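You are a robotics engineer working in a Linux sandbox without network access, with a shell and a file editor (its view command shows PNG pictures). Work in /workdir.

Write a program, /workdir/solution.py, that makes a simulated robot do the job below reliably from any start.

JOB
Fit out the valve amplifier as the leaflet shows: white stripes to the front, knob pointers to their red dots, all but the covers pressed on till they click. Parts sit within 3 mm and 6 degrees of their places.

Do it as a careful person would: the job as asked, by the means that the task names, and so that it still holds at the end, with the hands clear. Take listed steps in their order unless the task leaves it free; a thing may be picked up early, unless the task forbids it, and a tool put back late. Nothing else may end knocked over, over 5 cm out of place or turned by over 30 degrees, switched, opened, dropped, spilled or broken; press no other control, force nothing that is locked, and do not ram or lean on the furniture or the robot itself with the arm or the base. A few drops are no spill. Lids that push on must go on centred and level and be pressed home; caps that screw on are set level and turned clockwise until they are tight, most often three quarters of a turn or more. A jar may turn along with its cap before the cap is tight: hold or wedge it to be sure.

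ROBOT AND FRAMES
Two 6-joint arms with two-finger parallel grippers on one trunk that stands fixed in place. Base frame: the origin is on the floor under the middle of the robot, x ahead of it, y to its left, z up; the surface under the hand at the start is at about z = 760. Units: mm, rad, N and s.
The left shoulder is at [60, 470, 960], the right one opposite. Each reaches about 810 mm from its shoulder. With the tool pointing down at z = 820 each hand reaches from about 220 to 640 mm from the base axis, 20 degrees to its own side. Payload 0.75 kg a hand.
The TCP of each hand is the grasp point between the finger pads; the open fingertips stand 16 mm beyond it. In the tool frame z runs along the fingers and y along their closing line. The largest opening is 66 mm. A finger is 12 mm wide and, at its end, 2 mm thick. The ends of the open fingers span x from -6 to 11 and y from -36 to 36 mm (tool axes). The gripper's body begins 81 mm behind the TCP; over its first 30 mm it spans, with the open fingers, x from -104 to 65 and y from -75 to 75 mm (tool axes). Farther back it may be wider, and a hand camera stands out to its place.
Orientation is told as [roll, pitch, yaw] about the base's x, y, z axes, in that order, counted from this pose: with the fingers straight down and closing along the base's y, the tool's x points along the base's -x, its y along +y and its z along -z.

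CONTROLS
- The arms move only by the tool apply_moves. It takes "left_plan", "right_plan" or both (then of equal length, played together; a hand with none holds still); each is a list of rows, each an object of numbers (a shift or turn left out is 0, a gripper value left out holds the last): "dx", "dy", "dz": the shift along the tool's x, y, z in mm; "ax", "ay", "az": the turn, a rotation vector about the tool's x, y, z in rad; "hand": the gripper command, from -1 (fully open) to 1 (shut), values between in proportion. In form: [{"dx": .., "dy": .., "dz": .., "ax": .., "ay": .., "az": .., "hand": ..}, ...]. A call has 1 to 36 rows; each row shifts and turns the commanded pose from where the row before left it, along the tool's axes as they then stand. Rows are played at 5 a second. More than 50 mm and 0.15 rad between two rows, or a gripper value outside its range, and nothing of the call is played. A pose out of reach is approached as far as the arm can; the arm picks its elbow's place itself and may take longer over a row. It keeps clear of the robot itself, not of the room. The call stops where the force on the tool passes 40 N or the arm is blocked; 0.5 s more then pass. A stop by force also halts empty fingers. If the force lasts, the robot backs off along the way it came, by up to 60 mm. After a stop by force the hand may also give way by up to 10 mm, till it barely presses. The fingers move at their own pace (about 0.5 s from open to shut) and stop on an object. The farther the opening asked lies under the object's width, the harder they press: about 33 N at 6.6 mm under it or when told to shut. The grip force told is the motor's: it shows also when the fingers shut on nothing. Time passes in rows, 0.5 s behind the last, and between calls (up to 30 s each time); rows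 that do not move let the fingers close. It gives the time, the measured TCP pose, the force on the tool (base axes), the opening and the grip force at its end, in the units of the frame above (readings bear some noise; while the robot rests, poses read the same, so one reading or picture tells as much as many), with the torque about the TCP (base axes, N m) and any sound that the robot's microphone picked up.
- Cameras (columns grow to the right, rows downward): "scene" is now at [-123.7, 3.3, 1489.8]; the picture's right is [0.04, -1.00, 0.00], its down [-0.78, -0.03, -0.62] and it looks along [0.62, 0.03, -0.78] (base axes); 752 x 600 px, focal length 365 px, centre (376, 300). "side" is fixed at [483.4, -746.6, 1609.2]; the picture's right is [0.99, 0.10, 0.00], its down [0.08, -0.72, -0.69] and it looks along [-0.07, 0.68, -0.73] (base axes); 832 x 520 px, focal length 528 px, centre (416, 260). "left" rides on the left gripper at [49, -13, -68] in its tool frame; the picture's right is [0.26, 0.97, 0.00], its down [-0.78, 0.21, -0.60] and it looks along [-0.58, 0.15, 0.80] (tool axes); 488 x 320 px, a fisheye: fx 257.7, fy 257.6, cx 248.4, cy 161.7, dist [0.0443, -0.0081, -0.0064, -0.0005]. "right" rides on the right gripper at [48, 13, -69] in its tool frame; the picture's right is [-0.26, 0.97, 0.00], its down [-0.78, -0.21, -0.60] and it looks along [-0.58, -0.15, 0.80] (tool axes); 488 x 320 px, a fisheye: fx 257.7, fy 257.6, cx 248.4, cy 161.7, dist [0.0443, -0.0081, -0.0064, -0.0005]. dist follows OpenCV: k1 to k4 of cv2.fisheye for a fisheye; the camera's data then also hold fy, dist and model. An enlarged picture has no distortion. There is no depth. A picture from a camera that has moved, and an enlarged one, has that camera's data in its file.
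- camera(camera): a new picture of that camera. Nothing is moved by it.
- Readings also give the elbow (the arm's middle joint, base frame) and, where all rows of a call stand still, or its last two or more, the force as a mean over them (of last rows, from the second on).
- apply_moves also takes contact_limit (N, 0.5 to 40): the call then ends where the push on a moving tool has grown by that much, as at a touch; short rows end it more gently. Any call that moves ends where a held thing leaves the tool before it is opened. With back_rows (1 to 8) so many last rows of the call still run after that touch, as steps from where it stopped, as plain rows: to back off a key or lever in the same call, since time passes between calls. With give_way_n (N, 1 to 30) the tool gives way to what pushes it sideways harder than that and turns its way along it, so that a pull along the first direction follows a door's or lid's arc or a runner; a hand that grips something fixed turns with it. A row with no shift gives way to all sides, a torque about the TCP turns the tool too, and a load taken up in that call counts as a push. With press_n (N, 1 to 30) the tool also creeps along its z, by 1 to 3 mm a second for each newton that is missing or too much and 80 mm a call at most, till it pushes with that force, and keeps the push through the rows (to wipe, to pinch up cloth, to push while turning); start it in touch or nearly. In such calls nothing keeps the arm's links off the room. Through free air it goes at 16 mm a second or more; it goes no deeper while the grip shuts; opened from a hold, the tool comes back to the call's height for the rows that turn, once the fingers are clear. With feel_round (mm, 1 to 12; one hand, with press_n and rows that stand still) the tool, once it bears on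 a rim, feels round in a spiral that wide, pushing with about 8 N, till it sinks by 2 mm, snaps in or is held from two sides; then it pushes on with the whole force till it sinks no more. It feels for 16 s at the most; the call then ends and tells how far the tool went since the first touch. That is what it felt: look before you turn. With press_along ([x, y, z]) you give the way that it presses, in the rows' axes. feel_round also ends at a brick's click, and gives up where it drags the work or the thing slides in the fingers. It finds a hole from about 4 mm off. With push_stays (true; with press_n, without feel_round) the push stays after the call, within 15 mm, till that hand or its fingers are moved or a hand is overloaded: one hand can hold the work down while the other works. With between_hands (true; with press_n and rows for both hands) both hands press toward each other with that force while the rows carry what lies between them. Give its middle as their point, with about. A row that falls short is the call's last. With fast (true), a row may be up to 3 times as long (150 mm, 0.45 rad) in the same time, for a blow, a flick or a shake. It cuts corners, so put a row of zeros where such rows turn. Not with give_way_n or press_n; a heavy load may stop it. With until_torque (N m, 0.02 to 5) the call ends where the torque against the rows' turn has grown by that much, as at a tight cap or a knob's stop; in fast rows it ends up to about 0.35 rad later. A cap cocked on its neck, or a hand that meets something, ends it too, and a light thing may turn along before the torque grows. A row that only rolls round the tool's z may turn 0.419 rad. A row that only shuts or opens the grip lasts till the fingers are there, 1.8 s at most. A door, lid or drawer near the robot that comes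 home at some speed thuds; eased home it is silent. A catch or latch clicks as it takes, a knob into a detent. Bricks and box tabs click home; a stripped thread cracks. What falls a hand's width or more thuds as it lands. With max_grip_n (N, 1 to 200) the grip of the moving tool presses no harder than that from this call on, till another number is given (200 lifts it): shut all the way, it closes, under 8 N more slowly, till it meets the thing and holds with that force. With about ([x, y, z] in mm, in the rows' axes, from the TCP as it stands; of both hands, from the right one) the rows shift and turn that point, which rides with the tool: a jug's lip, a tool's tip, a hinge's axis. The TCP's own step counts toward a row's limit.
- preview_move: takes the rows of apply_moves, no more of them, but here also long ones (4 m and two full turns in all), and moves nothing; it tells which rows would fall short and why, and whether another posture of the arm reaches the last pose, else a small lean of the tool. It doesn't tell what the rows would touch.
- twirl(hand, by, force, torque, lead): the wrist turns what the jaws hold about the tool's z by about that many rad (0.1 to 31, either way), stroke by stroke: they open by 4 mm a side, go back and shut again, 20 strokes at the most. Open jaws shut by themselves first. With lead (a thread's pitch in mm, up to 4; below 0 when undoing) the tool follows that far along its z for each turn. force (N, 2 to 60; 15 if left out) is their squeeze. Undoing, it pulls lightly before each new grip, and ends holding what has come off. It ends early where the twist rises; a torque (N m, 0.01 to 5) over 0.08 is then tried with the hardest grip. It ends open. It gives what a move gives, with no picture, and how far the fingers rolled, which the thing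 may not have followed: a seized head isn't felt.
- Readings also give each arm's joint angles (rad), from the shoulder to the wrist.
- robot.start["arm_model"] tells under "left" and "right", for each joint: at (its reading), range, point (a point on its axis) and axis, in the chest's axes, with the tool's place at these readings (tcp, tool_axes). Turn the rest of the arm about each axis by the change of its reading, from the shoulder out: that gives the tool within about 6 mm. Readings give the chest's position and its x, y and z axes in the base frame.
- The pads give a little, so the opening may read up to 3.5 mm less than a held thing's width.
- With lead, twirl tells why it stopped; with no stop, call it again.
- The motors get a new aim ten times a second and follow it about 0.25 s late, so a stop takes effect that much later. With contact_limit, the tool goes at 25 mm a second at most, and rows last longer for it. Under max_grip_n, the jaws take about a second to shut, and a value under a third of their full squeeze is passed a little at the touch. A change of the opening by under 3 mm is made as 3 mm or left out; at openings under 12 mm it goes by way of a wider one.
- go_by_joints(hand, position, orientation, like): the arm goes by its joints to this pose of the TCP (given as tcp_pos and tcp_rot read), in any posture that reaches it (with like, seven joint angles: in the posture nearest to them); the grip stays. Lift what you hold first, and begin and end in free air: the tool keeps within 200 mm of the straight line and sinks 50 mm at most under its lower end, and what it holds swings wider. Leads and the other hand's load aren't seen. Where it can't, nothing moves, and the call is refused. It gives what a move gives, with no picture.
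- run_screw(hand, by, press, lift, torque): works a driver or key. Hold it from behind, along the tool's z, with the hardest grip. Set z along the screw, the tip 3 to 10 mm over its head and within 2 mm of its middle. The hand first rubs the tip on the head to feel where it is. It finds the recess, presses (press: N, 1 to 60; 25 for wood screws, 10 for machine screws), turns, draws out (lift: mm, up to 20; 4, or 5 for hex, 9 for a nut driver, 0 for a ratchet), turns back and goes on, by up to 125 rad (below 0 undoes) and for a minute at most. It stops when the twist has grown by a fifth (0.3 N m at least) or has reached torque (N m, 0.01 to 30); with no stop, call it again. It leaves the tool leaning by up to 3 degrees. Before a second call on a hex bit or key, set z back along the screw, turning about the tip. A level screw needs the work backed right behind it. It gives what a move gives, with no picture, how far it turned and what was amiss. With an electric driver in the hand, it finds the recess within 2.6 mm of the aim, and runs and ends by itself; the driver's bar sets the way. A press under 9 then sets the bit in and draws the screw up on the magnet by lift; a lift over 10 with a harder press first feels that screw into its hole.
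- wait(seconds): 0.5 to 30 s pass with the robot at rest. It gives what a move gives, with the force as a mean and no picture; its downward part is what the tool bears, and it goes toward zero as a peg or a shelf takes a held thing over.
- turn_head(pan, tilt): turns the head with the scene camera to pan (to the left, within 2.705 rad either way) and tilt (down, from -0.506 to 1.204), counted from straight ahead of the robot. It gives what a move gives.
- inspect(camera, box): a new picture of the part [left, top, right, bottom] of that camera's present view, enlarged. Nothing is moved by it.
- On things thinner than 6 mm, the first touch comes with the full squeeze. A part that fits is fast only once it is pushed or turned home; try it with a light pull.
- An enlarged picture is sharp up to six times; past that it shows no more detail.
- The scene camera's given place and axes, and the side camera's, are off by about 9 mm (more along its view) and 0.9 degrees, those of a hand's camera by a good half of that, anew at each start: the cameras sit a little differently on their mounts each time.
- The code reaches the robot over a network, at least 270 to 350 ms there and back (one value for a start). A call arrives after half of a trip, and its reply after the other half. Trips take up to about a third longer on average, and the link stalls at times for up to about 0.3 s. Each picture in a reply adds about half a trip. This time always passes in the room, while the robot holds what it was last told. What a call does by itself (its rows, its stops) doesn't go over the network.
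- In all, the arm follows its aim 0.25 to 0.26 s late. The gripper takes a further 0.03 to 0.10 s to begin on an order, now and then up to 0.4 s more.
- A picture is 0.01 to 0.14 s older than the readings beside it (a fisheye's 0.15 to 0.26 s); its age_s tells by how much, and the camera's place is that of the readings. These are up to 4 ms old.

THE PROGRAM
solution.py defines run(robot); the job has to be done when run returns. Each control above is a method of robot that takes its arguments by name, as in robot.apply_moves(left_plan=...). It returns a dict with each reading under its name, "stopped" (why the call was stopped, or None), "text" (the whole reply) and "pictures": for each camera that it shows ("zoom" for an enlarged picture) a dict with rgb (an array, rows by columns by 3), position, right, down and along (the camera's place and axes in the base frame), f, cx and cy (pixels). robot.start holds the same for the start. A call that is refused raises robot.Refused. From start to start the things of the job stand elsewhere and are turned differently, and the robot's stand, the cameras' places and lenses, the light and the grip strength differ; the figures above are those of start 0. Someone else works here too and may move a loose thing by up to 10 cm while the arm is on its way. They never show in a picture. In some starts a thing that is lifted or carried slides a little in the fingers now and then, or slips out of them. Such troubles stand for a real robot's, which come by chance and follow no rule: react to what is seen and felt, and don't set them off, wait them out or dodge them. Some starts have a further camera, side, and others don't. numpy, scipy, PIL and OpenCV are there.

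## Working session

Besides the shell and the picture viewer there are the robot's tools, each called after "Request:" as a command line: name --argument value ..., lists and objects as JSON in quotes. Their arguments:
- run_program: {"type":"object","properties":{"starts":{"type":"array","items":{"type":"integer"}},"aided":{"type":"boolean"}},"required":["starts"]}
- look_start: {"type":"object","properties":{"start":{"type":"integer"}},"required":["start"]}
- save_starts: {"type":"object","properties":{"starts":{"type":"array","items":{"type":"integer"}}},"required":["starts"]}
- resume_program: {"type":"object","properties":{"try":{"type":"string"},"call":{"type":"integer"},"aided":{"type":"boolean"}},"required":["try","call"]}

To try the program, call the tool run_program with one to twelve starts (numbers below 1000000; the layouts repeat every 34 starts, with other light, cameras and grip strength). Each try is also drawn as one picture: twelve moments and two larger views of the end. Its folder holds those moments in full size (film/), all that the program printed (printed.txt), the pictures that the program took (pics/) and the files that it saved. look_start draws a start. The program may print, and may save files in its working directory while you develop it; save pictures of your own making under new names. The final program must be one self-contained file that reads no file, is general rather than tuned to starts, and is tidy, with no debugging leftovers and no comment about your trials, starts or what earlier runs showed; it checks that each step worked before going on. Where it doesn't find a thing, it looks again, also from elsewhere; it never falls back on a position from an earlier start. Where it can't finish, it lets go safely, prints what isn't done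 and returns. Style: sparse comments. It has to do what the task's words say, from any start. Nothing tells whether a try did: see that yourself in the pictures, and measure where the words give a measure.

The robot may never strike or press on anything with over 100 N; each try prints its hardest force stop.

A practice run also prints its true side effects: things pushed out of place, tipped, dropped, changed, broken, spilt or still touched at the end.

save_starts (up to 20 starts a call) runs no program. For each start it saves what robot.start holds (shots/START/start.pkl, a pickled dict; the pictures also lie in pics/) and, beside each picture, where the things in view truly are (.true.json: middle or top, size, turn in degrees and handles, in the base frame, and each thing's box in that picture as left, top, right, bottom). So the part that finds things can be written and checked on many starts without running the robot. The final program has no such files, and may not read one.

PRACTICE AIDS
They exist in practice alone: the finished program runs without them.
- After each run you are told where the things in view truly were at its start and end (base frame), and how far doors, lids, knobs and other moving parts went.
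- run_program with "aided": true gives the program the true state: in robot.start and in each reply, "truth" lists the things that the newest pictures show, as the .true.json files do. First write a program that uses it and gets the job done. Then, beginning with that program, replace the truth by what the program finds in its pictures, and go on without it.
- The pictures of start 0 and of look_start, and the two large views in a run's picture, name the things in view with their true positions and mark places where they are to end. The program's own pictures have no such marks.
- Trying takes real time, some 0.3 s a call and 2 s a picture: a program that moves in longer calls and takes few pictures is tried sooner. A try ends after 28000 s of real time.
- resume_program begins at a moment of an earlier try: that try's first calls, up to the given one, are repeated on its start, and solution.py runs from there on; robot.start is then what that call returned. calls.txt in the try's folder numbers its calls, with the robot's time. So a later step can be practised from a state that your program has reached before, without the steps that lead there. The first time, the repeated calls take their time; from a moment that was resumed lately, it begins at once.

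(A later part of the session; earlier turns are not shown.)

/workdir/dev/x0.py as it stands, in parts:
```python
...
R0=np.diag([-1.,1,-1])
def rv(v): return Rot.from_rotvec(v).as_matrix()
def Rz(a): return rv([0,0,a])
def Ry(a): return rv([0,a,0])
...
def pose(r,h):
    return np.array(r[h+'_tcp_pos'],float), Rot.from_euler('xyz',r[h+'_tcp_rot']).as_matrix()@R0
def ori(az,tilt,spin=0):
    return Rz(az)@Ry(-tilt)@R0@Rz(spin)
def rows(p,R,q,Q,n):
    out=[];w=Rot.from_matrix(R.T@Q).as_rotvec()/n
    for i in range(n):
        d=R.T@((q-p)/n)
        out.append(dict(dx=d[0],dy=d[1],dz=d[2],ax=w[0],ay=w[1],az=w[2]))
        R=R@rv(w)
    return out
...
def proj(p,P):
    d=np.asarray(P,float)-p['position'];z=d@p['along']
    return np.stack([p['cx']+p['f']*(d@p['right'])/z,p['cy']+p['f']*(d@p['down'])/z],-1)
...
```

```bash
cd /workdir && cat > dev/kin.py <<'E'
import numpy as np
from scipy.spatial.transform import Rotation as Rot
from x0 import *
SG={'left':1,'right':-1}
UP=np.array([59.55,0,300.]);FORE=300.;TOOL=199.7
def fk(h,q,full=False):
    s=-SG[h];S=np.array([60,-470*s,960.])
    R=Rz(s*q[0])@Ry(q[1]);E=S+R@UP
    R=R@Ry(q[2]);W=E+R[:,2]*FORE
    R=R@Rz(s*q[3])@Ry(q[4])@Rz(s*q[5])
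    return (W+R[:,2]*TOOL,R,E,W) if full else (W+R[:,2]*TOOL,R)
def ik(h,p,R):
    s=-SG[h];S=np.array([60,-470*s,960.]);d=p-R[:,2]*TOOL-S
    a=np.arctan2(d[1],d[0]);r=np.hypot(*d[:2]);L=np.linalg.norm(d);U=np.linalg.norm(UP);o=np.arctan2(UP[0],UP[2])
    b=np.arccos((L*L-U*U-FORE**2)/(2*U*FORE));g=np.arctan2(FORE*np.sin(b),U+FORE*np.cos(b))
    q1=np.arctan2(r,d[2])-g-o;q2=b+o
    M=(Rz(a)@Ry(q1+q2)).T@R
    return np.array([s*a,q1,q2,s*np.arctan2(M[1,2],M[0,2]),np.arccos(M[2,2]),s*np.arctan2(M[2,1],-M[2,0])])
def J(r,h): return np.array(r[h+'_joint angles'])[[0,1,3,4,5,6]]
E
cat > /tmp/a.py <<'E'
import sys;sys.path.insert(0,'dev')
from kin import *
np.set_printoptions(precision=2,suppress=True,linewidth=200)
D=pickle.load(open('runs/005_start0/log.pkl','rb'))
prev=None
for e in D['log']:
    h=e['cam']
    if h!='left':continue
    q=J(e['r'],h);p,R=pose(e['r'],h);P,Q=fk(h,q)
    q2=ik(h,p,R);qc=ik(h,*e['cmd'][h])
    if prev is None:prev=q2
    print(e['tag'],P-p,'dq',np.round((q2-prev)*1000).astype(int),'err',np.round((q2-qc)*1000,1))
    prev=q2
for h in('left','right'):
  for e in [e for e in D['log'] if e['cam']==h][:3]:
    p,R=pose(e['r'],h);c=e['pic'];np.set_printoptions(precision=4);print(R.T@(c['position']-p),R.T@c['right'],R.T@c['along'])
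print([{k:v for k,v in e['pic'].items() if k in('f','cx','cy')} for e in D['log'] if e['tag']=='zoom'])
L=[e['pic']['rgb'] for e in D['log'] if e['cam']=='left']
cv2.imwrite('v/m.png',np.vstack([np.hstack([L[i] for i in r]) for r in((0,4,7),(12,20,26),(25,30,31))])[:,:,::-1])
E
python3 /tmp/a.py
```

```text
cal [-0.42  0.19 -0.1 ] dq [0 0 0 0 0 0] err [ -0.4  -5.7   5.6 -10.5  -0.6  -5.8]
cal [-0.32 -0.12 -0.41] dq [ -270   -39   254   106   -47 -1713] err [ 4.  13.3 -4.7  0.9 -5.  10.2]
cal [ 0.17 -0.01  0.15] dq [ 250 -123  172 -129 -307 1190] err [-2.  26.1 -6.  -4.3  4.7 -1.7]
cal [ 0.31 -0.3   0.4 ] dq [ -408   179  -327    -1   154 -2417] err [ 0.3 -7.7  8.7 -0.  -1.3  3.5]
cal [-0.51 -0.25 -0.13] dq [ 269  127  -54   -9  -76 2623] err [-1.3 -8.5  7.6 -5.   1.6 -3.4]
cal [ 0.09  0.15 -0.22] dq [   1    1 -144   11  191 -806] err [-0.2  0.4  9.6 -3.5 -0.8 10. ]
cal [-0.49  0.15  0.07] dq [ -199  -868  1318   402  -802 -1038] err [  7.7  17.6 -11.  -11.9   5.8  14.4]
cal [-0.23  0.12  0.28] dq [ 132  -26   28 -315 -134  374] err [  0.7  10.4  -4.9 -10.8   5.2  13. ]
cal [0.09 0.04 0.63] dq [ 111  479 -752 -145  666  328] err [  1.5 -14.6  13.3  -3.9  -6.    0.9]
cal [ 0.06  0.19 -0.14] dq [ -218    45    56   144  -333 -1012] err [  7.  -15.3   4.4  -8.9  -1.6  10. ]
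cal [ 0.58 -0.12  0.31] dq [ 407  -13  -42 -550  104 3283] err [  2.1 -11.6  15.   -9.1  -1.9   9.1]
cal [ 0.12 -0.13 -0.  ] dq [ 139  -35  153   22  -85 -689] err [ -1.4  25.5  -5.4 -10.1  11.8   3.3]
cal [ 0.68  0.38 -0.1 ] dq [ -469   407  -556   450   313 -3243] err [ 5.6 -6.7  5.6 -4.3  0.6 13. ]
cal [ 0.2  -0.18 -0.39] dq [ 144   85 -300   62  353 3195] err [-0.7  5.2 -3.6 -5.5  3.3 -2.8]
cal [-0.47 -0.27  0.13] dq [  79 -411  718 -181 -489 -420] err [ -2.3  32.1 -10.9  -6.5   7.9   5.3]
cal [0.06 0.05 0.07] dq [ -83 -155  212  135 -372 -156] err [  8.1  29.   -7.4 -20.    3.8  18.2]
cal [-0.04  0.16 -0.06] dq [   1  321 -590  -36  675 -699] err [  1.2 -12.1  15.7  -5.   -5.4  10.5]
cal [0.43 0.03 0.73] dq [ -66   24   73  136   29 -645] err [ 2.9 -8.3 -6.5 -6.7 -5.1  9.7]
cal [0.48 0.03 0.44] dq [ -40 -574  915 -101 -932 -539] err [  9.3  15.6  -5.1 -22.8   8.8  23.3]
cal [0.13 0.2  0.09] dq [  87  127 -221 -336  296 1200] err [  1.  -15.5  16.1 -12.8  -4.9   6.1]
cal [-0.19  0.05  0.13] dq [ -97  122  -10  459 -269 -890] err [  6.4 -13.6  14.  -17.9  -3.2  19.4]
cal [-0.21 -0.04 -0.02] dq [   8  -55 -156 -178  476 -608] err [ 1.2 20.2 11.2 -9.9 -3.5 16.6]
cal [-0.4   0.26 -0.05] dq [ 107  569 -815   26  385 1778] err [ -0.6 -11.   14.7  -9.7  -8.2  -2.1]
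cal [0.34 0.2  0.23] dq [ -89 -327  387    9   18 -969] err [ 6.6 26.4 -1.3 -7.9 -4.8 16.8]
cal [-0.32 -0.05 -0.43] dq [ -76 -161  183  103 -184  287] err [ 5.6 21.7 -0.5 -9.4 -0.2  3.6]
cal [ 0.03 -0.02 -0.3 ] dq [ -360   -47   398   458  -472 -2124] err [  4.4 -17.1  -2.5  -3.    2.1   9.9]
cal [ 0.02 -0.48  0.18] dq [ 562  246 -321 -822  -96 3778] err [ -1.4  -9.2   9.2 -10.4  -0.8   8. ]
cal [ 0.23 -0.05  0.03] dq [ 149 -251   96  -34  278   66] err [-0.6 22.9 -3.  -5.7 -1.1  4.1]
cal [ 0.19 -0.05 -0.01] dq [ -420   275  -464   275   420 -2580] err [ 3.4 -8.2  5.8 -1.1  2.3  6.9]
cal [0.43 0.21 0.01] dq [173 -40 122 -42 -76 595] err [  1.8  37.8 -14.6  -5.8   7.9   2.9]
small [-0.37 -0.26 -0.34] dq [ -23   -9  260   46 -405  246] err [  8.5  19.7  -5.4 -15.6   0.6   9.4]
zoom [-0.37 -0.26 -0.34] dq [0 0 0 0 0 0] err [  8.5  19.7  -5.4 -15.6   0.6   9.4]
small [-0.03  0.2  -0.24] dq [-4  0  1  3 -3 -2] err [  6.6  17.5  -1.1 -13.3  -3.4   9.1]
small [ 0.01  0.18 -0.24] dq [-2  0  0  0  0  2] err [  6.3  15.5   1.9 -14.2  -4.5  13.3]
small [-0.39 -0.12 -0.24] dq [-1  0  0  0  0 -1] err [  7.   13.8   4.8 -14.4  -5.6  14. ]
small [-0.49 -0.12 -0.24] dq [0 0 0 0 0 0] err [  8.6  12.1   7.4 -14.8  -6.6  15.9]
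small [ 0.24  0.44 -0.54] dq [-3  0 -2  2  4 -4] err [  7.8  10.7   8.2 -13.4  -4.   14.1]
small [ 0.08 -0.1  -0.02] dq [-4 -1  1  1 -2 -3] err [  5.7   8.3  12.3 -13.1  -6.7  12.9]
small [ 0.08 -0.1  -0.12] dq [0 0 0 0 0 0] err [  3.9  10.    9.2 -12.6  -5.3  10.8]
small [ 0.08 -0.1  -0.12] dq [0 0 0 0 0 0] err [  2.1  11.8   6.3 -12.2  -4.2   8.8]
small [ 0.08 -0.1  -0.12] dq [0 0 0 0 0 0] err [  0.3  13.6   3.3 -11.7  -3.1   6.7]
small [-0.08 -0.19 -0.12] dq [ 0  0  1  2 -1 -2] err [-1.5 15.   1.2 -9.7 -3.4  2.8]
small [ 0.01  0.12 -0.32] dq [ 3  0 -1 -1  1  3] err [-0.5 17.1 -2.9 -9.9 -1.3  3.8]
small [-0.21 -0.67 -0.24] dq [ 1  0  2 -2  1  3] err [ -1.2  19.2  -3.3 -11.3   1.1   5. ]
small [-0.48  0.08 -0.59] dq [ 1  0  6  0 -4  1] err [  0.9  21.   -1.  -11.9  -2.1   7.5]
small [-0.18 -0.33 -0.11] dq [0 1 3 0 0 0] err [  2.4  24.1  -1.5 -12.3  -0.7   9.2]
small [-0.61  0.11 -0.6 ] dq [0 0 0 0 0 0] err [  3.8  26.3  -4.6 -12.7   0.2  10.8]
small [-0.3  -0.3  -0.03] dq [ 0 -1  5  0 -2  0] err [  5.3  27.5  -2.9 -13.1  -0.6  12.5]
small [-0.01 -0.15  0.02] dq [-1 -4  2  0  0 -2] err [  5.3  25.6  -4.1 -13.2   0.4  12.7]
small [ 0.3   0.27 -0.41] dq [-1 -2  4  0 -1 -1] err [  5.9  25.4  -3.8 -13.4   0.2  13.3]
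small [ 0.18  0.27 -0.09] dq [0 0 0 0 2 0] err [  4.2  23.   -0.2 -12.9   1.1  11.3]
small [ 0.18  0.27 -0.09] dq [0 0 0 0 0 0] err [  2.6  20.7   3.4 -12.5  -0.2   9.6]
small [ 0.18  0.27 -0.09] dq [0 0 0 0 0 0] err [  1.1  18.5   6.9 -12.1  -1.5   7.8]
small [ 0.18  0.27 -0.09] dq [0 0 0 0 0 0] err [ -0.4  16.3  10.5 -11.7  -2.9   6.1]
small [-0.1  -0.12  0.22] dq [ 3  0 -3 -1 -1  4] err [  1.4  13.7  11.  -12.   -4.7   8. ]
small [0.2  0.38 0.02] dq [ 1  0  0  0 -1  1] err [  1.2  11.2  14.3 -12.   -6.6   7.8]
small [-0.37  0.35 -0.17] dq [-1  1 -8  0  5  0] err [  0.1  13.9   7.9 -11.9  -4.9   7.7]
small [-0.18  0.23  0.16] dq [ 0  0 -1  0  1  0] err [  0.3  15.3   8.6 -11.9  -7.    7.9]
small [ 0.08 -0.05  0.14] dq [ 0 -1  0  0  2  0] err [  0.4  15.7   9.7 -11.9  -7.5   7.9]
small [-0.02  0.09  0.1 ] dq [ 2  0 -1  0  4  1] err [  2.5  17.7  10.2 -12.2  -5.9   9.1]
small [0.06 0.05 0.17] dq [0 0 0 0 2 0] err [  2.6  19.6  11.1 -12.2  -6.7   9.2]
small [ 0.01 -0.15 -0.  ] dq [ 0 -1  0  0  2  0] err [  2.2  20.4  12.8 -12.1  -7.3   8.7]
small [ 0.01 -0.15 -0.  ] dq [0 0 0 0 0 0] err [  2.2  18.9  11.5 -12.1  -4.4   8.7]
small [ 0.01 -0.15 -0.  ] dq [0 0 0 0 0 0] err [  2.2  17.4  10.1 -12.1  -1.6   8.7]
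small [-0.09 -0.15 -0.  ] dq [0 0 0 0 0 0] err [  2.   16.1   8.4 -12.1   1.4   8.5]
small [-0.02 -0.11  0.  ] dq [ 0 -1  1  0 -4  1] err [  2.3  14.1   8.1 -12.4  -0.2  10. ]
small [ 0.12 -0.12  0.17] dq [ 0  0  1  0 -3 -1] err [  2.4  12.5   7.4 -12.2   0.    9.1]
small [-0.03  0.08  0.14] dq [ 0  0  0  0 -3  1] err [  2.5  11.1   5.9 -12.4  -0.1  10.4]
[ 49.3512 -12.6177 -68.3516] [0.2552 0.9669 0.0008] [-0.5771  0.1516  0.8025]
[ 49.009  -12.6765 -68.3181] [ 0.2554  0.9668 -0.0001] [-0.5778  0.1529  0.8018]
[ 48.9168 -12.4755 -68.4007] [0.2559 0.9667 0.0004] [-0.5777  0.1527  0.8018]
[ 47.9257  12.7784 -69.003 ] [-0.256   0.9666  0.0002] [-0.5763 -0.1529  0.8028]
[ 47.8923  12.8559 -69.2274] [-0.2552  0.9669  0.0007] [-0.577  -0.1529  0.8023]
[ 48.1128  12.9306 -69.4203] [-0.2543  0.9671  0.001 ] [-0.5756 -0.1523  0.8035]
[{'f': 418.4, 'cx': 254.2, 'cy': 407.9}, {'f': 418.4, 'cx': 254.2, 'cy': 407.9}]Traceback (most recent call last):
  File "/tmp/a.py", line 19, in <module>
    cv2.imwrite('v/m.png',np.vstack([np.hstack([L[i] for i in r]) for r in((0,4,7),(12,20,26),(25,30,31))])[:,:,::-1])
                                     ~~~~~~~~~^^^^^^^^^^^^^^^^^^^
    return _nx.concatenate(arrs, 1, dtype=dtype, casting=casting)
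           ~~~~~~~~~~~~~~~^^^^^^^^^^^^^^^^^^^^^^^^^^^^^^^^^^^^^^^
ValueError: all the input array dimensions except for the concatenation axis must match exactly, but along dimension 0, the array at index 0 has size 320 and the array at index 2 has size 488
```

View /workdir/v/m.png

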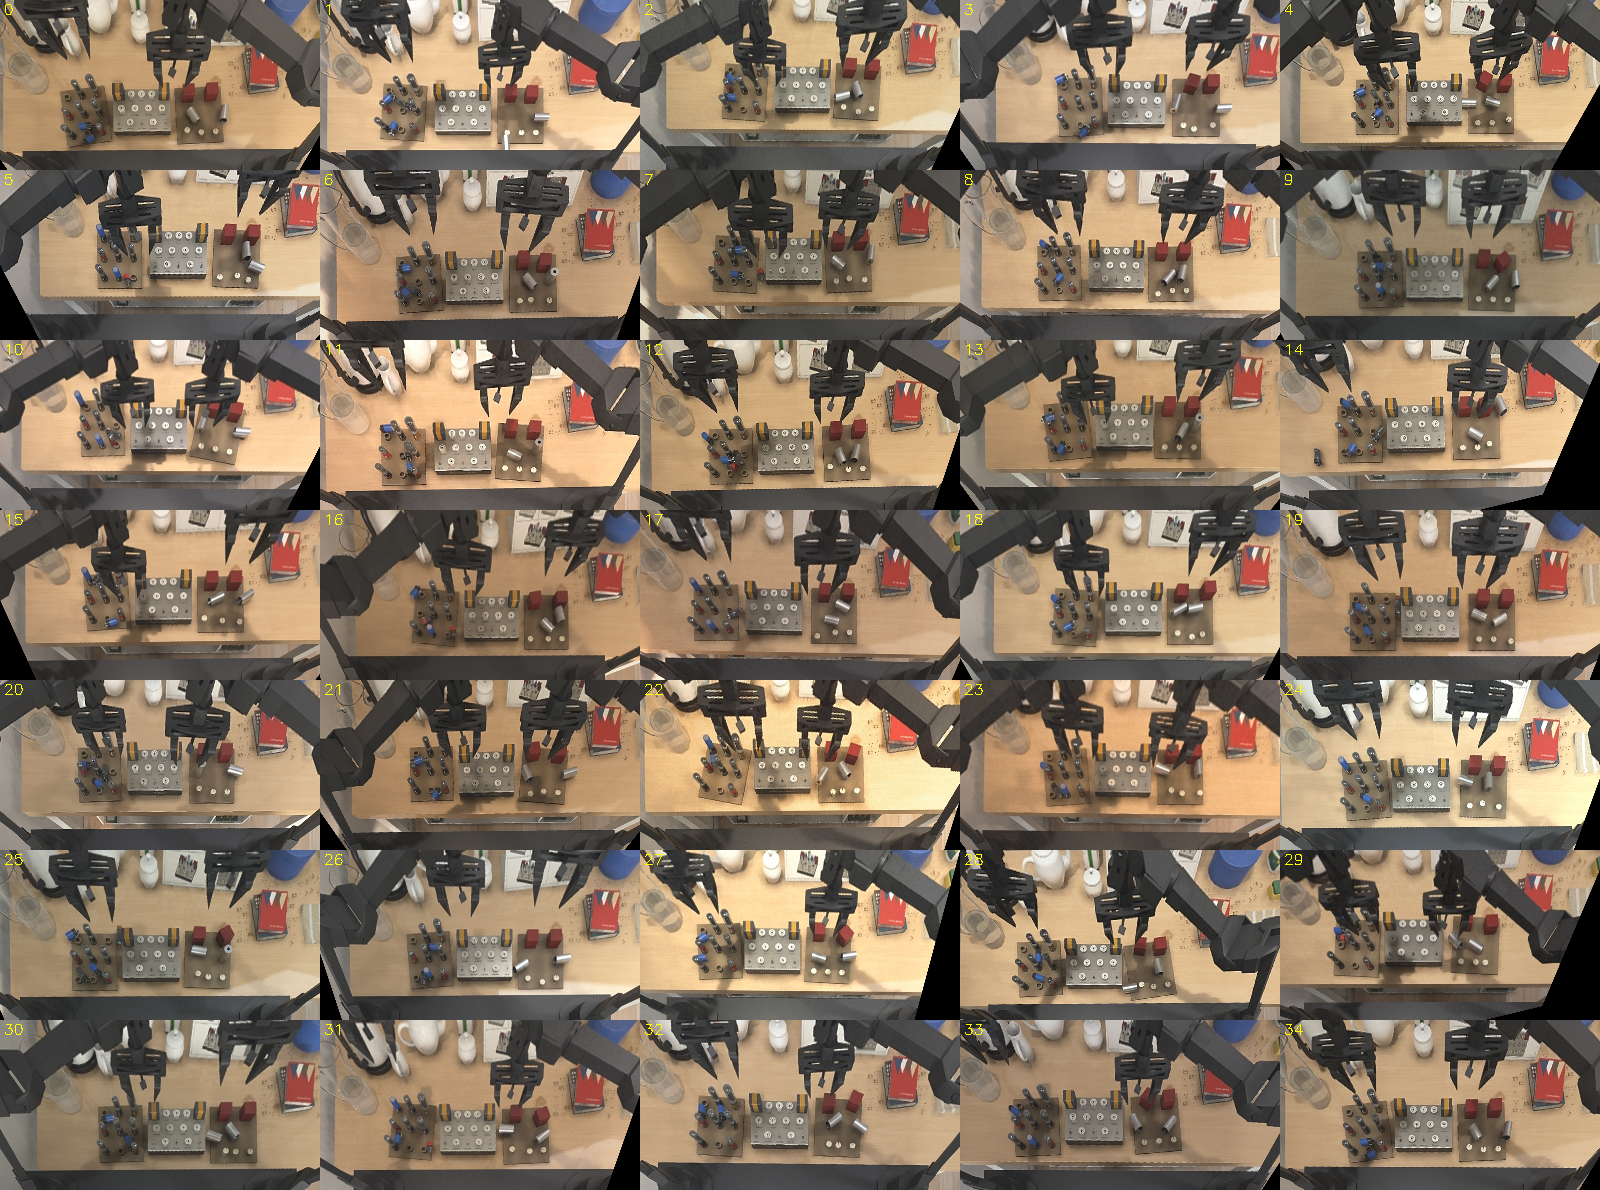

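```bash
cd /workdir && cat > /tmp/a.py <<'E'
import sys;sys.path.insert(0,'dev')
from kin import *
D=pickle.load(open('runs/005_start0/log.pkl','rb'))
L=[e['pic']['rgb'][:320] for e in D['log'] if e['cam']=='left']
E=[e['pic'] for e in D['log'] if e['cam']=='left']
for i in(30,31):print({k:v for k,v in E[i].items() if k!='rgb'})
cv2.imwrite('v/m2.png',np.vstack([np.hstack([L[i] for i in r]) for r in((0,4,7),(12,30,31))])[:,:,::-1])
E
python3 /tmp/a.py
```

```text
{'position': array([301.1, 148.5, 935.5]), 'right': array([ 0.6067,  0.7941, -0.0369]), 'down': array([ 0.5567, -0.3912,  0.7329]), 'along': array([ 0.5675, -0.4651, -0.6793]), 'f': 257.7, 'cx': 248.4, 'cy': 161.7, 'fy': 257.6, 'dist': array([ 0.0443, -0.0081, -0.0064, -0.0005]), 'model': 'fisheye', 'age_s': 0.164}
{'position': array([301.1, 148.5, 935.5]), 'right': array([ 0.6067,  0.7941, -0.0369]), 'down': array([ 0.5567, -0.3912,  0.7329]), 'along': array([ 0.5675, -0.4651, -0.6793]), 'f': 418.4, 'cx': 254.2, 'cy': 407.9, 'age_s': 0.175}
```

View /workdir/v/m2.png

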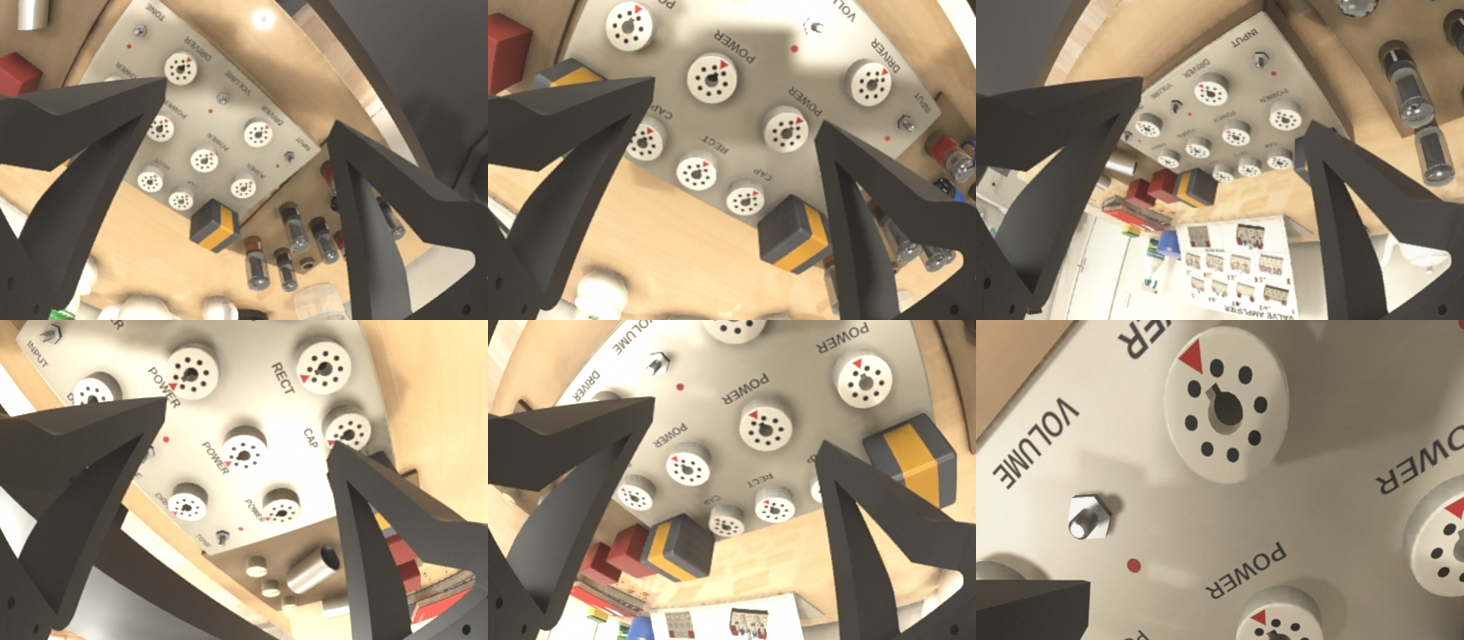

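```bash
cd /workdir && cat > /tmp/a.py <<'E'
import sys,json;sys.path.insert(0,'dev')
from kin import *
from scipy.optimize import least_squares
np.set_printoptions(precision=1,suppress=True,linewidth=200)
def cam(f):
    return {k:np.array(v) for k,v in json.load(open(f)).items()}
A=cam('runs/004_start0/pics/008_zoom.json');B=cam('runs/004_start0/pics/011_zoom.json')
A2=cam('runs/004_start0/pics/010_zoom.json');B2=cam('runs/004_start0/pics/014_zoom.json')
pts={'capL':((294.5,159),(565,143.5)),'rect':((396,162),(557.5,210)),'p1':((174,272.5),(440,71.5)),'p2':((315,277),(425.5,155)),'p3':((455.5,280.5),(410,243.5)),'p4':((597.5,284.5),(392.5,340)),
'd1':((247,397.5),(302.5,114)),'d2':((501,404),(267,265.5)),'r1':((127,375.5),(353,64)),'r2':((378.3,382.5),(322,210)),'r3':((631,390),(286.7,374.7)),
's1':((116,395),(314,43)),'s2':((373.5,402),(281,187)),'s3':((633,409),(243,352)),
'fl':((45,480),(261,27)),'fr':((696,497),(162,407)),'br':((685,139),(604,447)),'frb':((692,544),(167,460)),
'tr_fr':((677,164),(480,362)),'tr_br':((675,88),(594,370)),'tr_fl':((568,161),(490,283)),'tr_bl':((570,85),(599,290)),'tr_frb':((672,223),(480,421))}
def ray(c,uv):
    d=c['along']+c['right']*(uv[0]+.5-c['cx'])/c['f']+c['down']*(uv[1]+.5-c['cy'])/c['f'];return d/np.linalg.norm(d)
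def tri(cs,uvs):
    M=0;b=0
    for c,uv in zip(cs,uvs):
        d=ray(c,uv);P=np.eye(3)-np.outer(d,d);M=M+P;b=b+P@c['position']
    return np.linalg.solve(M,b)
def adj(c,x):
    R=rv(x[3:]/500);return dict(c,position=c['position']+x[:3],**{k:R@c[k] for k in('right','down','along')})
def res(x):
    a,b=adj(A,x[:6]),adj(B,x[6:]);o=[x/30]
    for k,(u,v) in pts.items():
        if k[0] in 'tfb':continue
        P=tri([a,b],[u,v]);o+=[proj(a,P)-.5-u,proj(b,P)-.5-v]
    return np.concatenate(o)
s=least_squares(res,np.zeros(12));print(s.x,np.std(s.fun))
a,b=adj(A,s.x[:6]),adj(B,s.x[6:])
P={k:tri([a,b],uv) for k,uv in pts.items()}
o=(P['p1']+P['p4'])/2;ey=P['p1']-P['p4'];ey/=np.linalg.norm(ey);ex=P['rect']-(P['d1']+P['d2'])/2;ex-=ey*(ex@ey);ex/=np.linalg.norm(ex);R=np.c_[ex,ey,np.cross(ex,ey)]
print(o,R*100)
for k in P:print(k,R.T@(P[k]-o))
E
python3 /tmp/a.py
```

```text
[-0.3  0.2  3.2 -0.5 -2.6 -3.1  0.3 -0.2 -3.2 -4.4 -1.3  2.9] 0.2949499676310829
[371.   80.7 820.7] [[100.   -0.2   0.9]
 [  0.2 100.   -0.3]
 [ -0.9   0.3 100. ]]
capL [67.2 47.3  0.3]
rect [67.4  0.2 -0. ]
p1 [ 0.  93.6 -0. ]
p2 [ 0.1 31.2 -0.4]
p3 [  0.1 -30.9  -0.1]
p4 [  0.  -93.6  -0. ]
d1 [-64.1  53.4  -0.2]
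d2 [-64.1 -53.6   0.2]
r1 [-46.8 108.7 -12.6]
r2 [-46.6  -0.  -12.9]
r3 [ -46.5 -108.8  -12.8]
s1 [-66.1 107.8   0.7]
s2 [-65.8  -0.4   0.8]
s3 [ -65.4 -109.1    0.8]
fl [-99.  134.5 -14.2]
fr [ -98.7 -135.3  -12.1]
br [  99.1 -134.9  -13.5]
frb [ -99.7 -135.9  -48.6]
tr_fr [  44.  -128.2   29.8]
tr_br [  92.4 -127.5   28.6]
tr_fl [ 43.6 -80.1  30.1]
tr_bl [ 91.4 -79.5  29.4]
tr_frb [  43.8 -128.   -10.3]
```

```bash
cd /workdir && cat > dev/vis.py <<'E'
import numpy as np, cv2
from scipy.spatial.transform import Rotation as Rot
from scipy.optimize import least_squares
from scipy import ndimage
from kin import *
def T_(R=np.eye(3),p=(0,0,0)):
    T=np.eye(4);T[:3,:3]=R;T[:3,3]=p;return T
def inv(T): return T_(T[:3,:3].T,-T[:3,:3].T@T[:3,3])
def ap(T,P): return np.asarray(P,float)@T[:3,:3].T+T[:3,3]
def ex(x): return T_(rv(np.asarray(x[3:6])/100),x[:3])
def lg(T): return np.r_[T[:3,3],Rot.from_matrix(T[:3,:3]).as_rotvec()*100]
class View:
    def __init__(s,p):
        s.rgb=p['rgb'];s.img=p['rgb'].astype('f4');s.grey=s.img.mean(2)
        U,_,V=np.linalg.svd(np.c_[p['right'],p['down'],p['along']])
        s.T=T_(U@V,p['position']);s.T0=s.T.copy()
        s.f=np.array([p['f'],p.get('fy',p['f'])]);s.k=p.get('dist');s.c=np.array([p['cx'],p['cy']])-.5
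    def pix(s,C):
        if s.k is None: return C[...,:2]/np.maximum(C[...,2:],1e-3)*s.f+s.c
        r=np.hypot(C[...,0],C[...,1])+1e-9;t=np.arctan2(r,C[...,2]);t2=np.minimum(t,1.4)**2;k=s.k
        return C[...,:2]*(t*(1+t2*(k[0]+t2*(k[1]+t2*(k[2]+t2*k[3]))))/r)[...,None]*s.f+s.c
    def proj(s,P): return s.pix((np.asarray(P,float)-s.T[:3,3])@s.T[:3,:3])
    def ray(s,uv):
        m=(np.asarray(uv,float)-s.c)/s.f
        if s.k is None: d=np.concatenate([m,np.ones(m.shape[:-1]+(1,))],-1)
        else:
            r=np.linalg.norm(m,axis=-1,keepdims=True)+1e-9;t=r;k=s.k
            for _ in range(8):t2=t*t;t=r/(1+t2*(k[0]+t2*(k[1]+t2*(k[2]+t2*k[3]))))
            d=np.concatenate([m/r*np.sin(t),np.cos(t)],-1)
        return d/np.linalg.norm(d,axis=-1,keepdims=True)@s.T[:3,:3].T
    def sample(s,P,img=None):
        uv=s.proj(P).astype('f4')
        return cv2.remap(s.grey if img is None else img,uv[...,0],uv[...,1],cv2.INTER_CUBIC)
def grid(c,half,step):
    hx,hy=np.broadcast_to(half,2)
    X,Y=np.meshgrid(np.arange(-round(hx/step),round(hx/step)+1)*step,np.arange(-round(hy/step),round(hy/step)+1)*step,indexing='ij')
    return np.stack([X,Y,0*X],-1)+c
SOCK=np.array([[67.5,47,0],[67.5,0,0],[67.5,-47,0],[0,93,0],[0,31,0],[0,-31,0],[0,-93,0],[-64,53.5,0],[-64,-53.5,0]],float)
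DOTS=np.array([[-46.5,y,-13] for y in(108,0,-108)],float)
PINR=8.75
a_=np.pi/8+np.arange(8)*np.pi/4;PINS=np.c_[np.cos(a_),np.sin(a_),0*a_]
def sock_tpl(step,blur):
    G=grid(0,10.6,step);d=np.linalg.norm(G[:,:,None]-PINS*PINR,axis=-1).min(2)
    t=np.clip((d-1.5)/blur+.5,0,1)*(.35+.65*np.clip((np.linalg.norm(G,axis=-1)-4.2)/blur+.5,0,1))
    return t.astype('f4')
def peak(S):
    i,j=np.unravel_index(S.argmax(),S.shape)
    if not(0<i<S.shape[0]-1 and 0<j<S.shape[1]-1):return None,-1
    f=lambda a,b,c:.5*(a-c)/min(a-2*b+c,-1e-9)
    return np.array([i+f(*S[i-1:i+2,j])-(S.shape[0]-1)/2,j+f(*S[i,j-1:j+2])-(S.shape[1]-1)/2,0]),S[i,j]
def dot(v,P,r,search):
    st=.25;G=grid(0,r+1.1,st);t=np.clip((np.linalg.norm(G,axis=-1)-r)/.9+.5,0,1).astype('f4')
    I=v.sample(grid(P,r+1.1+search,st),v.img[:,:,1].copy())
    d,sc=peak(cv2.matchTemplate(I,t,cv2.TM_CCOEFF_NORMED))
    return None if sc<.8 else v.proj(P+d*st)
def pnp(v,P,uv):
    T=v.T
    s=least_squares(lambda x:np.r_[(v.pix(ap(inv(T@ex(x)),P))-uv).ravel(),x*.01],np.zeros(6),loss='soft_l1',f_scale=.5)
    v.T=T@ex(s.x);return np.std(s.fun[:-6])
def locate(v):
    """v.T is the camera in the chassis frame, roughly"""
    st=.7;G=grid([0,0,0],(130,160),st);S=cv2.matchTemplate(v.sample(G),sock_tpl(st,1.5),cv2.TM_CCOEFF_NORMED)
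    o=(G.shape[0]-S.shape[0])//2
    I,Jj=np.nonzero((S==ndimage.maximum_filter(S,21))&(S>.5));Q=G[I+o,Jj+o]
    if len(Q)<3:return
    q=Q[:,0]+1j*Q[:,1];m=SOCK[:,0]+1j*SOCK[:,1];best=(0,)
    for a in range(len(q)):
      for b in range(a):
        for i in np.nonzero(abs(m-q[a])<45)[0]:
          for j in np.nonzero(abs(m-q[b])<45)[0]:
            if i==j:continue
            k=(q[a]-q[b])/(m[i]-m[j])
            if abs(k-1)>.2:continue
            d=abs((m[:,None]-m[i])*k+q[a]-q[None]);sc=np.clip(1-d.min(1)/12,0,1).sum()-abs(m[i]-q[a])/100
            if sc>best[0]:best=(sc,np.nonzero(d.min(1)<9)[0],d.argmin(1))
    if best[0]<2.2:return
    pnp(v,SOCK[best[1]],v.proj(Q[best[2][best[1]]]))
    for search in(2,1):
        obs=[]
        for i in range(9):
            o=[(i*8+k,dot(v,SOCK[i]+PINS[k]*PINR,1.5,search)) for k in range(8)];o=[x for x in o if x[1] is not None]
            if len(o)>=6:obs+=o
        if search==1: obs+=[(72+i,u) for i in range(3) if (u:=dot(v,DOTS[i],2.3,2)) is not None]
        if len(obs)<20:return
        idx=np.array([o[0] for o in obs]);uv=np.array([o[1] for o in obs])
        e=pnp(v,marks()[idx],uv)
    return idx,uv,e
def marks(S=None,D=None,r=None):
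    return np.r_[((SOCK if S is None else S)[:,None]+PINS*(r or PINR)).reshape(-1,3),DOTS if D is None else D]
E
cat > /tmp/a.py <<'E'
import sys;sys.path.insert(0,'dev')
from vis import *
np.set_printoptions(precision=2,suppress=True,linewidth=200)
C=T_(p=[371,80,815]);out=[]
for s in(0,34,68):
  D=pickle.load(open(f'runs/005_start{s}/log.pkl','rb'))
  for i,e in enumerate(D['log']):
    v=View(e['pic']);v.T=inv(C)@v.T0
    o=locate(v)
    if o:
        if s==0 and e['tag']!='small' and i%3==1:print(i,e['cam'],len(o[0]),round(o[2],2),lg(inv(v.T0)@C@v.T))
        v.rgb=v.img=v.grey=None;out.append(dict(s=s,v=v,idx=o[0],uv=o[1],e=o[2],cam=e['cam'],tag=e['tag'],r=e['r'],cmd=e['cmd']))
print(len(out));pickle.dump(out,open('/tmp/cal.pkl','wb'))
E
time python3 /tmp/a.py
```

```text
1 scene 75 0.41 [-6.36 13.06  6.46  1.79  1.26  0.47]
4 scene 75 0.24 [-6.17 12.5   6.13  1.72  1.24  0.46]
7 left 67 0.19 [ 3.43  0.24 -5.52  3.7  -4.3  -5.4 ]
10 left 56 0.16 [10.94 10.23  0.27  5.79  2.12 -2.02]
16 left 56 0.12 [ 6.88 17.42  7.05  0.58  5.49 -1.75]
19 left 65 0.22 [ 9.48 12.56  2.75  4.81  3.22  0.22]
22 left 66 0.22 [ 7.42  2.08 -6.08  5.53 -1.9  -4.82]
25 left 40 0.12 [ 3.79 -0.69 -6.8   3.84  1.76 -5.6 ]
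28 left 59 0.18 [10.52  4.45 -4.34  5.85 -0.91 -3.9 ]
31 left 32 0.11 [-8.33  6.46 -4.87 -3.13  1.7  -5.18]
34 left 63 0.16 [-5.87 -0.8  -5.84 -0.03 -3.14 -6.04]
37 left 41 0.3 [ 2.95  0.56 -7.09  3.46 -0.56 -6.6 ]
76 right 54 0.16 [16.43  1.83 11.3  -1.01 -5.22 -1.83]
79 right 35 0.16 [  0.86 -18.24 -10.91   0.73   3.77   0.82]
82 right 46 0.14 [ 15.23 -11.62   8.18  -1.7   -2.57  -3.18]
85 right 30 0.1 [ 13.77 -12.93   4.15  -2.91   1.1   -2.64]
88 right 64 0.2 [  9.22 -17.11  -0.2   -4.08   0.88   1.08]
91 right 42 0.17 [16.25 -1.07 10.63 -1.66 -3.35 -3.5 ]
94 right 31 0.12 [15.89  7.39 10.85 -2.1  -1.39 -4.16]
97 right 49 0.18 [16.97 -1.77  9.45 -2.07 -1.19 -3.82]
103 right 48 0.14 [18.18 -7.73  2.41 -3.05  0.31 -2.41]
306
real	0m28.975s
user	0m28.549s
sys	0m0.826s
```

```bash
cd /workdir && cat > /tmp/a.py <<'E'
import sys;sys.path.insert(0,'dev')
from vis import *
from scipy.sparse import lil_matrix
np.set_printoptions(precision=2,suppress=True,linewidth=200)
O=[o for o in pickle.load(open('/tmp/cal.pkl','rb')) if o['tag']!='small' and len(o['idx'])>45 and o['e']<.6][::2]
print(len(O))
def geo(g): return marks(SOCK+g[:27].reshape(9,3),DOTS+g[27:36].reshape(3,3),PINR+g[36])
g=np.zeros(37)
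for it in range(4):
    H=np.eye(37)*1e-1;b=-g*1e-1;es=[]
    for o in O:
        v=o['v'];es.append(pnp(v,geo(g)[o['idx']],o['uv']))
        f=lambda x:(v.pix(ap(inv(v.T@ex(x[:6])),geo(g+x[6:])[o['idx']]))-o['uv']).ravel()
        r=f(np.zeros(43));Jm=np.array([(f(e*1e-3)-r)/1e-3 for e in np.eye(43)]).T
        w=1/np.sqrt(1+(r/.3)**2);r=r*w;Jm=Jm*w[:,None]
        A,B=Jm[:,:6],Jm[:,6:];B=B-A@np.linalg.lstsq(A,B,rcond=None)[0]
        H+=B.T@B;b-=B.T@r
    g+=np.linalg.solve(H,b);print(np.mean(es))
print(SOCK+g[:27].reshape(9,3),DOTS+g[27:36].reshape(3,3),PINR+g[36])
E
time python3 /tmp/a.py
```

```text
67
0.2022523087955782
0.07227789310135527
0.0709828068092969
0.07095853970581624
[[ 67.3   47.12  -0.07]
 [ 67.28  -0.02  -0.05]
 [ 67.27 -47.13  -0.03]
 [  0.13  93.19   0.08]
 [  0.12  31.05   0.07]
 [  0.13 -31.07   0.08]
 [  0.14 -93.18   0.08]
 [-64.02  53.08   0.05]
 [-63.99 -53.09   0.02]] [[ -46.49  108.21  -13.06]
 [ -46.46   -0.01  -13.06]
 [ -46.41 -108.16  -13.09]] 8.749330927748646
real	0m1.420s
user	0m1.598s
sys	0m0.020s
```

```bash
cd /workdir && sed -i 's/67\.5/67/g; s/53\.5/53/g; s/PINR=8.75/PINR=8.73/; s/y,-13\]/y,-13.1]/' dev/vis.py && cat > /tmp/a.py <<'E'
import sys;sys.path.insert(0,'dev')
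from vis import *
np.set_printoptions(precision=2,suppress=True,linewidth=200)
A=pickle.load(open('/tmp/cal.pkl','rb'))
for o in A:o['e']=pnp(o['v'],marks()[o['idx']],o['uv'])
pickle.dump(A,open('/tmp/cal.pkl','wb'))
def axes(h,q):
    s=-SG[h];S=np.array([60,-470*s,960.]);R=Rz(s*q[0]);a=[s*R[:,2],R[:,1],R[:,1]];R=R@Ry(q[1]);E=S+R@UP;R=R@Ry(q[2]);W=E+R[:,2]*FORE
    a.append(s*R[:,2]);R=R@Rz(s*q[3]);a.append(R[:,1]);R=R@Ry(q[4]);a.append(s*R[:,2]);R=R@Rz(s*q[5])
    return np.array(a),np.array([S,S,E,W,W,W]),R
def tau(h,q):
    a,P,R=axes(h,q);S,E,W=P[1],P[2],P[3]
    ms=[(1,.8,S+.7*(E-S)),(2,.32,E+.35*(W-E)),(3,.41,E+.85*(W-E)),(4,.11,W+45*R[:,2]),(5,.6,W+110*R[:,2]-25*R[:,0])]
    return np.array([sum(a[j]@np.cross(c-P[j],[0,0,-9.81*m])/1000 for k,m,c in ms if k>=j) for j in range(6)])
for s in(0,34,68):
  for h in('left','right'):
    O=[o for o in A if o['s']==s and o['cam']==h and o['tag']=='cal' and o['e']<.2 and len(o['idx'])>=30]
    Q=[ik(h,*pose(o['r'],h)) for o in O];M=inv(T_(*pose(O[0]['r'],h)[::-1]))@O[0]['v'].T0;TA=[tau(h,q) for q in Q]
    for name,mask in(('rigid',[0]*18),('off',[1]*6+[0]*12),('off+sag',[1]*12+[0]*6),('+gain',[1]*18)):
        def res(x):
            C=T_(p=[371,80,815])@ex(x[:6]);y=x[12:]*mask/100
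            return np.r_[np.concatenate([lg(inv(C@o['v'].T@inv(M))@T_(*fk(h,q+y[:6]+y[6:12]*t+y[12:]*q)[::-1])@ex(x[6:12])) for o,q,t in zip(O,Q,TA)]),x*.03]
        r=least_squares(res,np.zeros(30));print(s,h,len(O),name,'rms',np.std(r.fun[:-30].reshape(-1,6),0))
        if name in('rigid','off+sag'):print('   ',*r.x.reshape(5,6)[:4])
E
time python3 /tmp/a.py
```

```text
0 left 28 rigid rms [1.45 2.12 2.44 1.68 1.43 0.93]
    [13.1  -8.35  0.02  0.79 -3.31  0.1 ] [-6.99  2.03 -1.23  1.53  0.51 -3.68] [0. 0. 0. 0. 0. 0.] [0. 0. 0. 0. 0. 0.]
0 left 28 off rms [0.16 0.2  0.15 0.13 0.1  0.07]
0 left 28 off+sag rms [0.16 0.19 0.14 0.13 0.1  0.07]
    [ 6.06 -8.01  5.63  0.02 -0.52 -0.17] [-6.49  1.19 -4.3   1.24  0.28 -0.25] [-1.45 -0.29 -0.57  4.99  3.04  0.25] [-0.    0.01 -0.15 -0.43 -0.04 -0.85]
0 left 28 +gain rms [0.15 0.18 0.15 0.13 0.09 0.06]
0 right 27 rigid rms [1.33 1.49 2.11 1.38 1.65 0.82]
    [  7.17 -14.22   4.16  -1.46   2.68   1.08] [ 0.9  -0.06 -0.32  0.53  0.95 -2.06] [0. 0. 0. 0. 0. 0.] [0. 0. 0. 0. 0. 0.]
0 right 27 off rms [0.16 0.13 0.17 0.08 0.12 0.08]
0 right 27 off+sag rms [0.15 0.12 0.16 0.08 0.12 0.07]
    [ 1.32  0.4   5.78  0.45 -0.    2.34] [ 0.11 -0.19  4.53 -0.19  1.14  1.03] [ 3.67 -0.91  0.78 -4.46 -3.12  1.03] [ 0.    0.05 -0.1  -0.28 -0.05  0.5 ]
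0 right 27 +gain rms [0.15 0.11 0.16 0.08 0.11 0.06]
34 left 28 rigid rms [1.4  2.13 2.55 1.66 1.45 0.93]
    [13.24 -8.5  -0.04  0.67 -3.35 -0.03] [-0.96 -1.48  2.32 -0.48  0.64 -3.38] [0. 0. 0. 0. 0. 0.] [0. 0. 0. 0. 0. 0.]
34 left 28 off rms [0.14 0.22 0.21 0.14 0.11 0.1 ]
34 left 28 off+sag rms [0.13 0.22 0.21 0.15 0.1  0.1 ]
    [ 6.09 -8.03  6.59 -0.14 -0.62 -0.24] [-0.37 -2.2  -1.03 -0.79  0.37 -0.12] [-1.45 -0.55 -0.97  5.01  3.07  0.12] [ 0.    0.02 -0.   -0.2  -0.18 -0.26]
34 left 28 +gain rms [0.11 0.2  0.21 0.14 0.11 0.11]
34 right 28 rigid rms [1.26 1.41 2.05 1.39 1.6  0.78]
    [  7.42 -14.18   4.05  -1.36   2.75   0.87] [ 2.52 -2.39 -5.79  0.72 -1.29 -2.37] [0. 0. 0. 0. 0. 0.] [0. 0. 0. 0. 0. 0.]
34 right 28 off rms [0.15 0.13 0.14 0.11 0.11 0.07]
34 right 28 off+sag rms [0.13 0.12 0.13 0.12 0.11 0.07]
    [1.32 0.41 2.86 0.25 0.22 2.26] [ 1.72 -2.46 -0.49 -0.01 -1.08  0.82] [ 3.68 -0.36  0.53 -4.44 -3.28  0.82] [ 0.    0.03 -0.03  0.05  0.23  0.34]
34 right 28 +gain rms [0.13 0.12 0.13 0.12 0.11 0.07]
68 left 29 rigid rms [1.42 2.09 2.45 1.69 1.42 0.93]
    [13.09 -8.3   0.12  0.81 -3.23  0.09] [ 2.61  3.29  4.87 -0.41  0.98 -3.96] [0. 0. 0. 0. 0. 0.] [0. 0. 0. 0. 0. 0.]
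68 left 29 off rms [0.1  0.19 0.21 0.13 0.12 0.06]
68 left 29 off+sag rms [0.09 0.19 0.21 0.13 0.12 0.06]
    [ 5.95 -7.9   4.51 -0.02 -0.5  -0.11] [ 3.02  2.7   2.18 -0.71  0.61 -0.38] [-1.47 -0.23 -0.62  5.03  2.82  0.38] [ 0.    0.   -0.06 -0.23 -0.15 -0.31]
68 left 29 +gain rms [0.09 0.18 0.21 0.12 0.11 0.07]
68 right 21 rigid rms [1.2  1.45 1.87 1.36 1.36 0.8 ]
    [  7.34 -13.93   4.92  -1.29   2.97   0.8 ] [  5.52  -0.19 -13.5    0.43  -0.33  -2.76] [0. 0. 0. 0. 0. 0.] [0. 0. 0. 0. 0. 0.]
68 right 21 off rms [0.18 0.19 0.19 0.09 0.15 0.09]
68 right 21 off+sag rms [0.18 0.17 0.18 0.1  0.15 0.07]
    [ 1.45  0.65  7.3   0.8  -0.14  2.29] [ 5.07 -0.41 -7.77 -0.26 -0.11  0.52] [ 3.71 -1.44  0.7  -4.52 -3.24  0.52] [-0.    0.06 -0.    0.01  0.07 -1.18]
68 right 21 +gain rms [0.14 0.16 0.15 0.1  0.15 0.07]
real	0m18.545s
user	0m18.689s
sys	0m0.052s
```

```bash
cd /workdir && cat > dev/mk.sh <<'E'
#!/bin/sh
# usage: mk.sh files... -> solution.py
cat "$@" | grep -v -E '^from (x0|kin|vis) import' > /workdir/solution.py
E
chmod +x dev/mk.sh; cat > dev/e2.py <<'E'
def jrows(x,h,qs):
    p,R=x.cmd[h];out=[]
    for q in qs:
        P,Q=fk(h,q);out+=rows(p,R,P,Q,1);p,R=P,Q
    x.cmd[h]=(p,R);return out
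def run(robot):
    x=X(robot);L=[];H=('left','right')
    f=open('notes.txt','w')
    print(robot.preview_move(left_plan=[dict(dz=-20)])['text'],file=f)
    print(robot.preview_move(left_plan=[dict(dx=-500)])['text'],file=f)
    def step(qs,tag):
        x.r=robot.apply_moves(**{h+'_plan':jrows(x,h,[q[h] for q in qs]) for h in H})
        L.append(dict(tag=tag,q=qs[-1],r={k:v for k,v in x.r.items() if k!='pictures'}))
    for n,(d,tilt) in enumerate(((330,0),(500,0),(640,.5))):
        q0={}
        for h in H:
            az=-SG[h]*.45;p=np.array([60+d*np.cos(az),470*SG[h]+d*np.sin(az),930]);Q=ori(az,tilt)
            x.r=robot.go_by_joints(hand=h,position=list(p),orientation=list(Rot.from_matrix(Q@R0).as_euler('xyz')));x.cmd[h]=(p,Q);q0[h]=ik(h,p,Q)
            if n==0:print(x.r['text'],file=f)
        d=np.array([1.5,5,3.5,2,2,2])/1000
        for k in list(range(0,12))+list(range(12,-12,-1))+list(range(-12,5)):
            step([{h:q0[h]+k*d for h in H}],f'st{n}')
        for k in range(3):step([{h:q0[h]+4*d for h in H}]*5,f'rest{n}')
        for k in range(6):
            step([{h:q0[h]+np.array([8,35,22,12,12,12])/1000*(1-i/24)*(-1)**(i+k) for h in H} for i in range(20)]+[q0],f'dith{n}')
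    pickle.dump(L,open('L.pkl','wb'))
E
dev/mk.sh dev/x0.py dev/kin.py dev/e2.py
```

```text
(no output)
```

Request:
run_program --starts '[0]' --aided true

```text
start 0: the program crashed; ended at 164 s after 125 calls; force stops 0; side effects: none; picture: runs/006_start0/film.png
truly, at the start (base frame, mm): transformer cover middle [468.0, -145.0, 792.0], turned -88.0 degrees; transformer cover middle [473.0, -255.0, 792.0], turned -88.0 degrees; power valve middle [276.0, 414.0, 811.0], turned -82.0 degrees; power valve middle [379.0, 355.0, 811.0], turned -82.0 degrees; power valve middle [389.0, 284.0, 811.0], turned -82.0 degrees; power valve middle [473.0, 368.0, 811.0], turned -82.0 degrees; driver valve middle [295.0, 271.0, 799.0], turned -82.0 degrees; driver valve middle [370.0, 427.0, 799.0], turned -82.0 degrees; rectifier valve middle [483.0, 297.0, 817.0], turned -82.0 degrees; capacitor middle [251.0, 337.0, 783.0], turned -51.0 degrees; capacitor middle [320.0, 346.0, 783.0], turned 100.0 degrees; valve shield middle [362.0, -170.0, 786.0], turned -157.0 degrees; valve shield middle [373.0, -318.0, 786.0], turned 60.0 degrees; amplifier knob middle [296.0, -140.0, 776.0], turned -107.0 degrees; amplifier knob middle [286.0, -208.0, 776.0], turned -88.0 degrees; amplifier knob middle [289.0, -278.0, 776.0], turned -88.0 degrees
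truly, at the end (base frame, mm): transformer cover middle [468.0, -145.0, 792.0], turned -88.0 degrees; transformer cover middle [473.0, -255.0, 792.0], turned -88.0 degrees; power valve middle [276.0, 414.0, 811.0], turned -82.0 degrees; power valve middle [379.0, 355.0, 811.0], turned -82.0 degrees; power valve middle [389.0, 284.0, 811.0], turned -82.0 degrees; power valve middle [473.0, 368.0, 811.0], turned -82.0 degrees; driver valve middle [295.0, 271.0, 799.0], turned -82.0 degrees; driver valve middle [370.0, 427.0, 799.0], turned -82.0 degrees; rectifier valve middle [483.0, 297.0, 817.0], turned -82.0 degrees; capacitor middle [251.0, 337.0, 783.0], turned -51.0 degrees; capacitor middle [320.0, 346.0, 783.0], turned 100.0 degrees; valve shield middle [362.0, -170.0, 786.0], turned -157.0 degrees; valve shield middle [373.0, -318.0, 786.0], turned 60.0 degrees; amplifier knob middle [296.0, -140.0, 776.0], turned -107.0 degrees; amplifier knob middle [286.0, -208.0, 776.0], turned -88.0 degrees; amplifier knob middle [289.0, -278.0, 776.0], turned -88.0 degrees
Traceback (most recent call last):
  File "solution.py", line 88, in run
    step([{h:q0[h]+np.array([8,35,22,12,12,12])/1000*(1-i/24)*(-1)**(i+k) for h in H} for i in range(20)]+[q0],f'dith{n}')
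    ~~~~^^^^^^^^^^^^^^^^^^^^^^^^^^^^^^^^^^^^^^^^^^^^^^^^^^^^^^^^^^^^^^^^^^^^^^^^^^^^^^^^^^^^^^^^^^^^^^^^^^^^^^^^^^^^^^^^^^
  File "solution.py", line 75, in step
    x.r=robot.apply_moves(**{h+'_plan':jrows(x,h,[q[h] for q in qs]) for h in H})
        ~~~~~~~~~~~~~~~~~^^^^^^^^^^^^^^^^^^^^^^^^^^^^^^^^^^^^^^^^^^^^^^^^^^^^^^^^
Refused: row 2 steps farther than a row can; nothing moved
```

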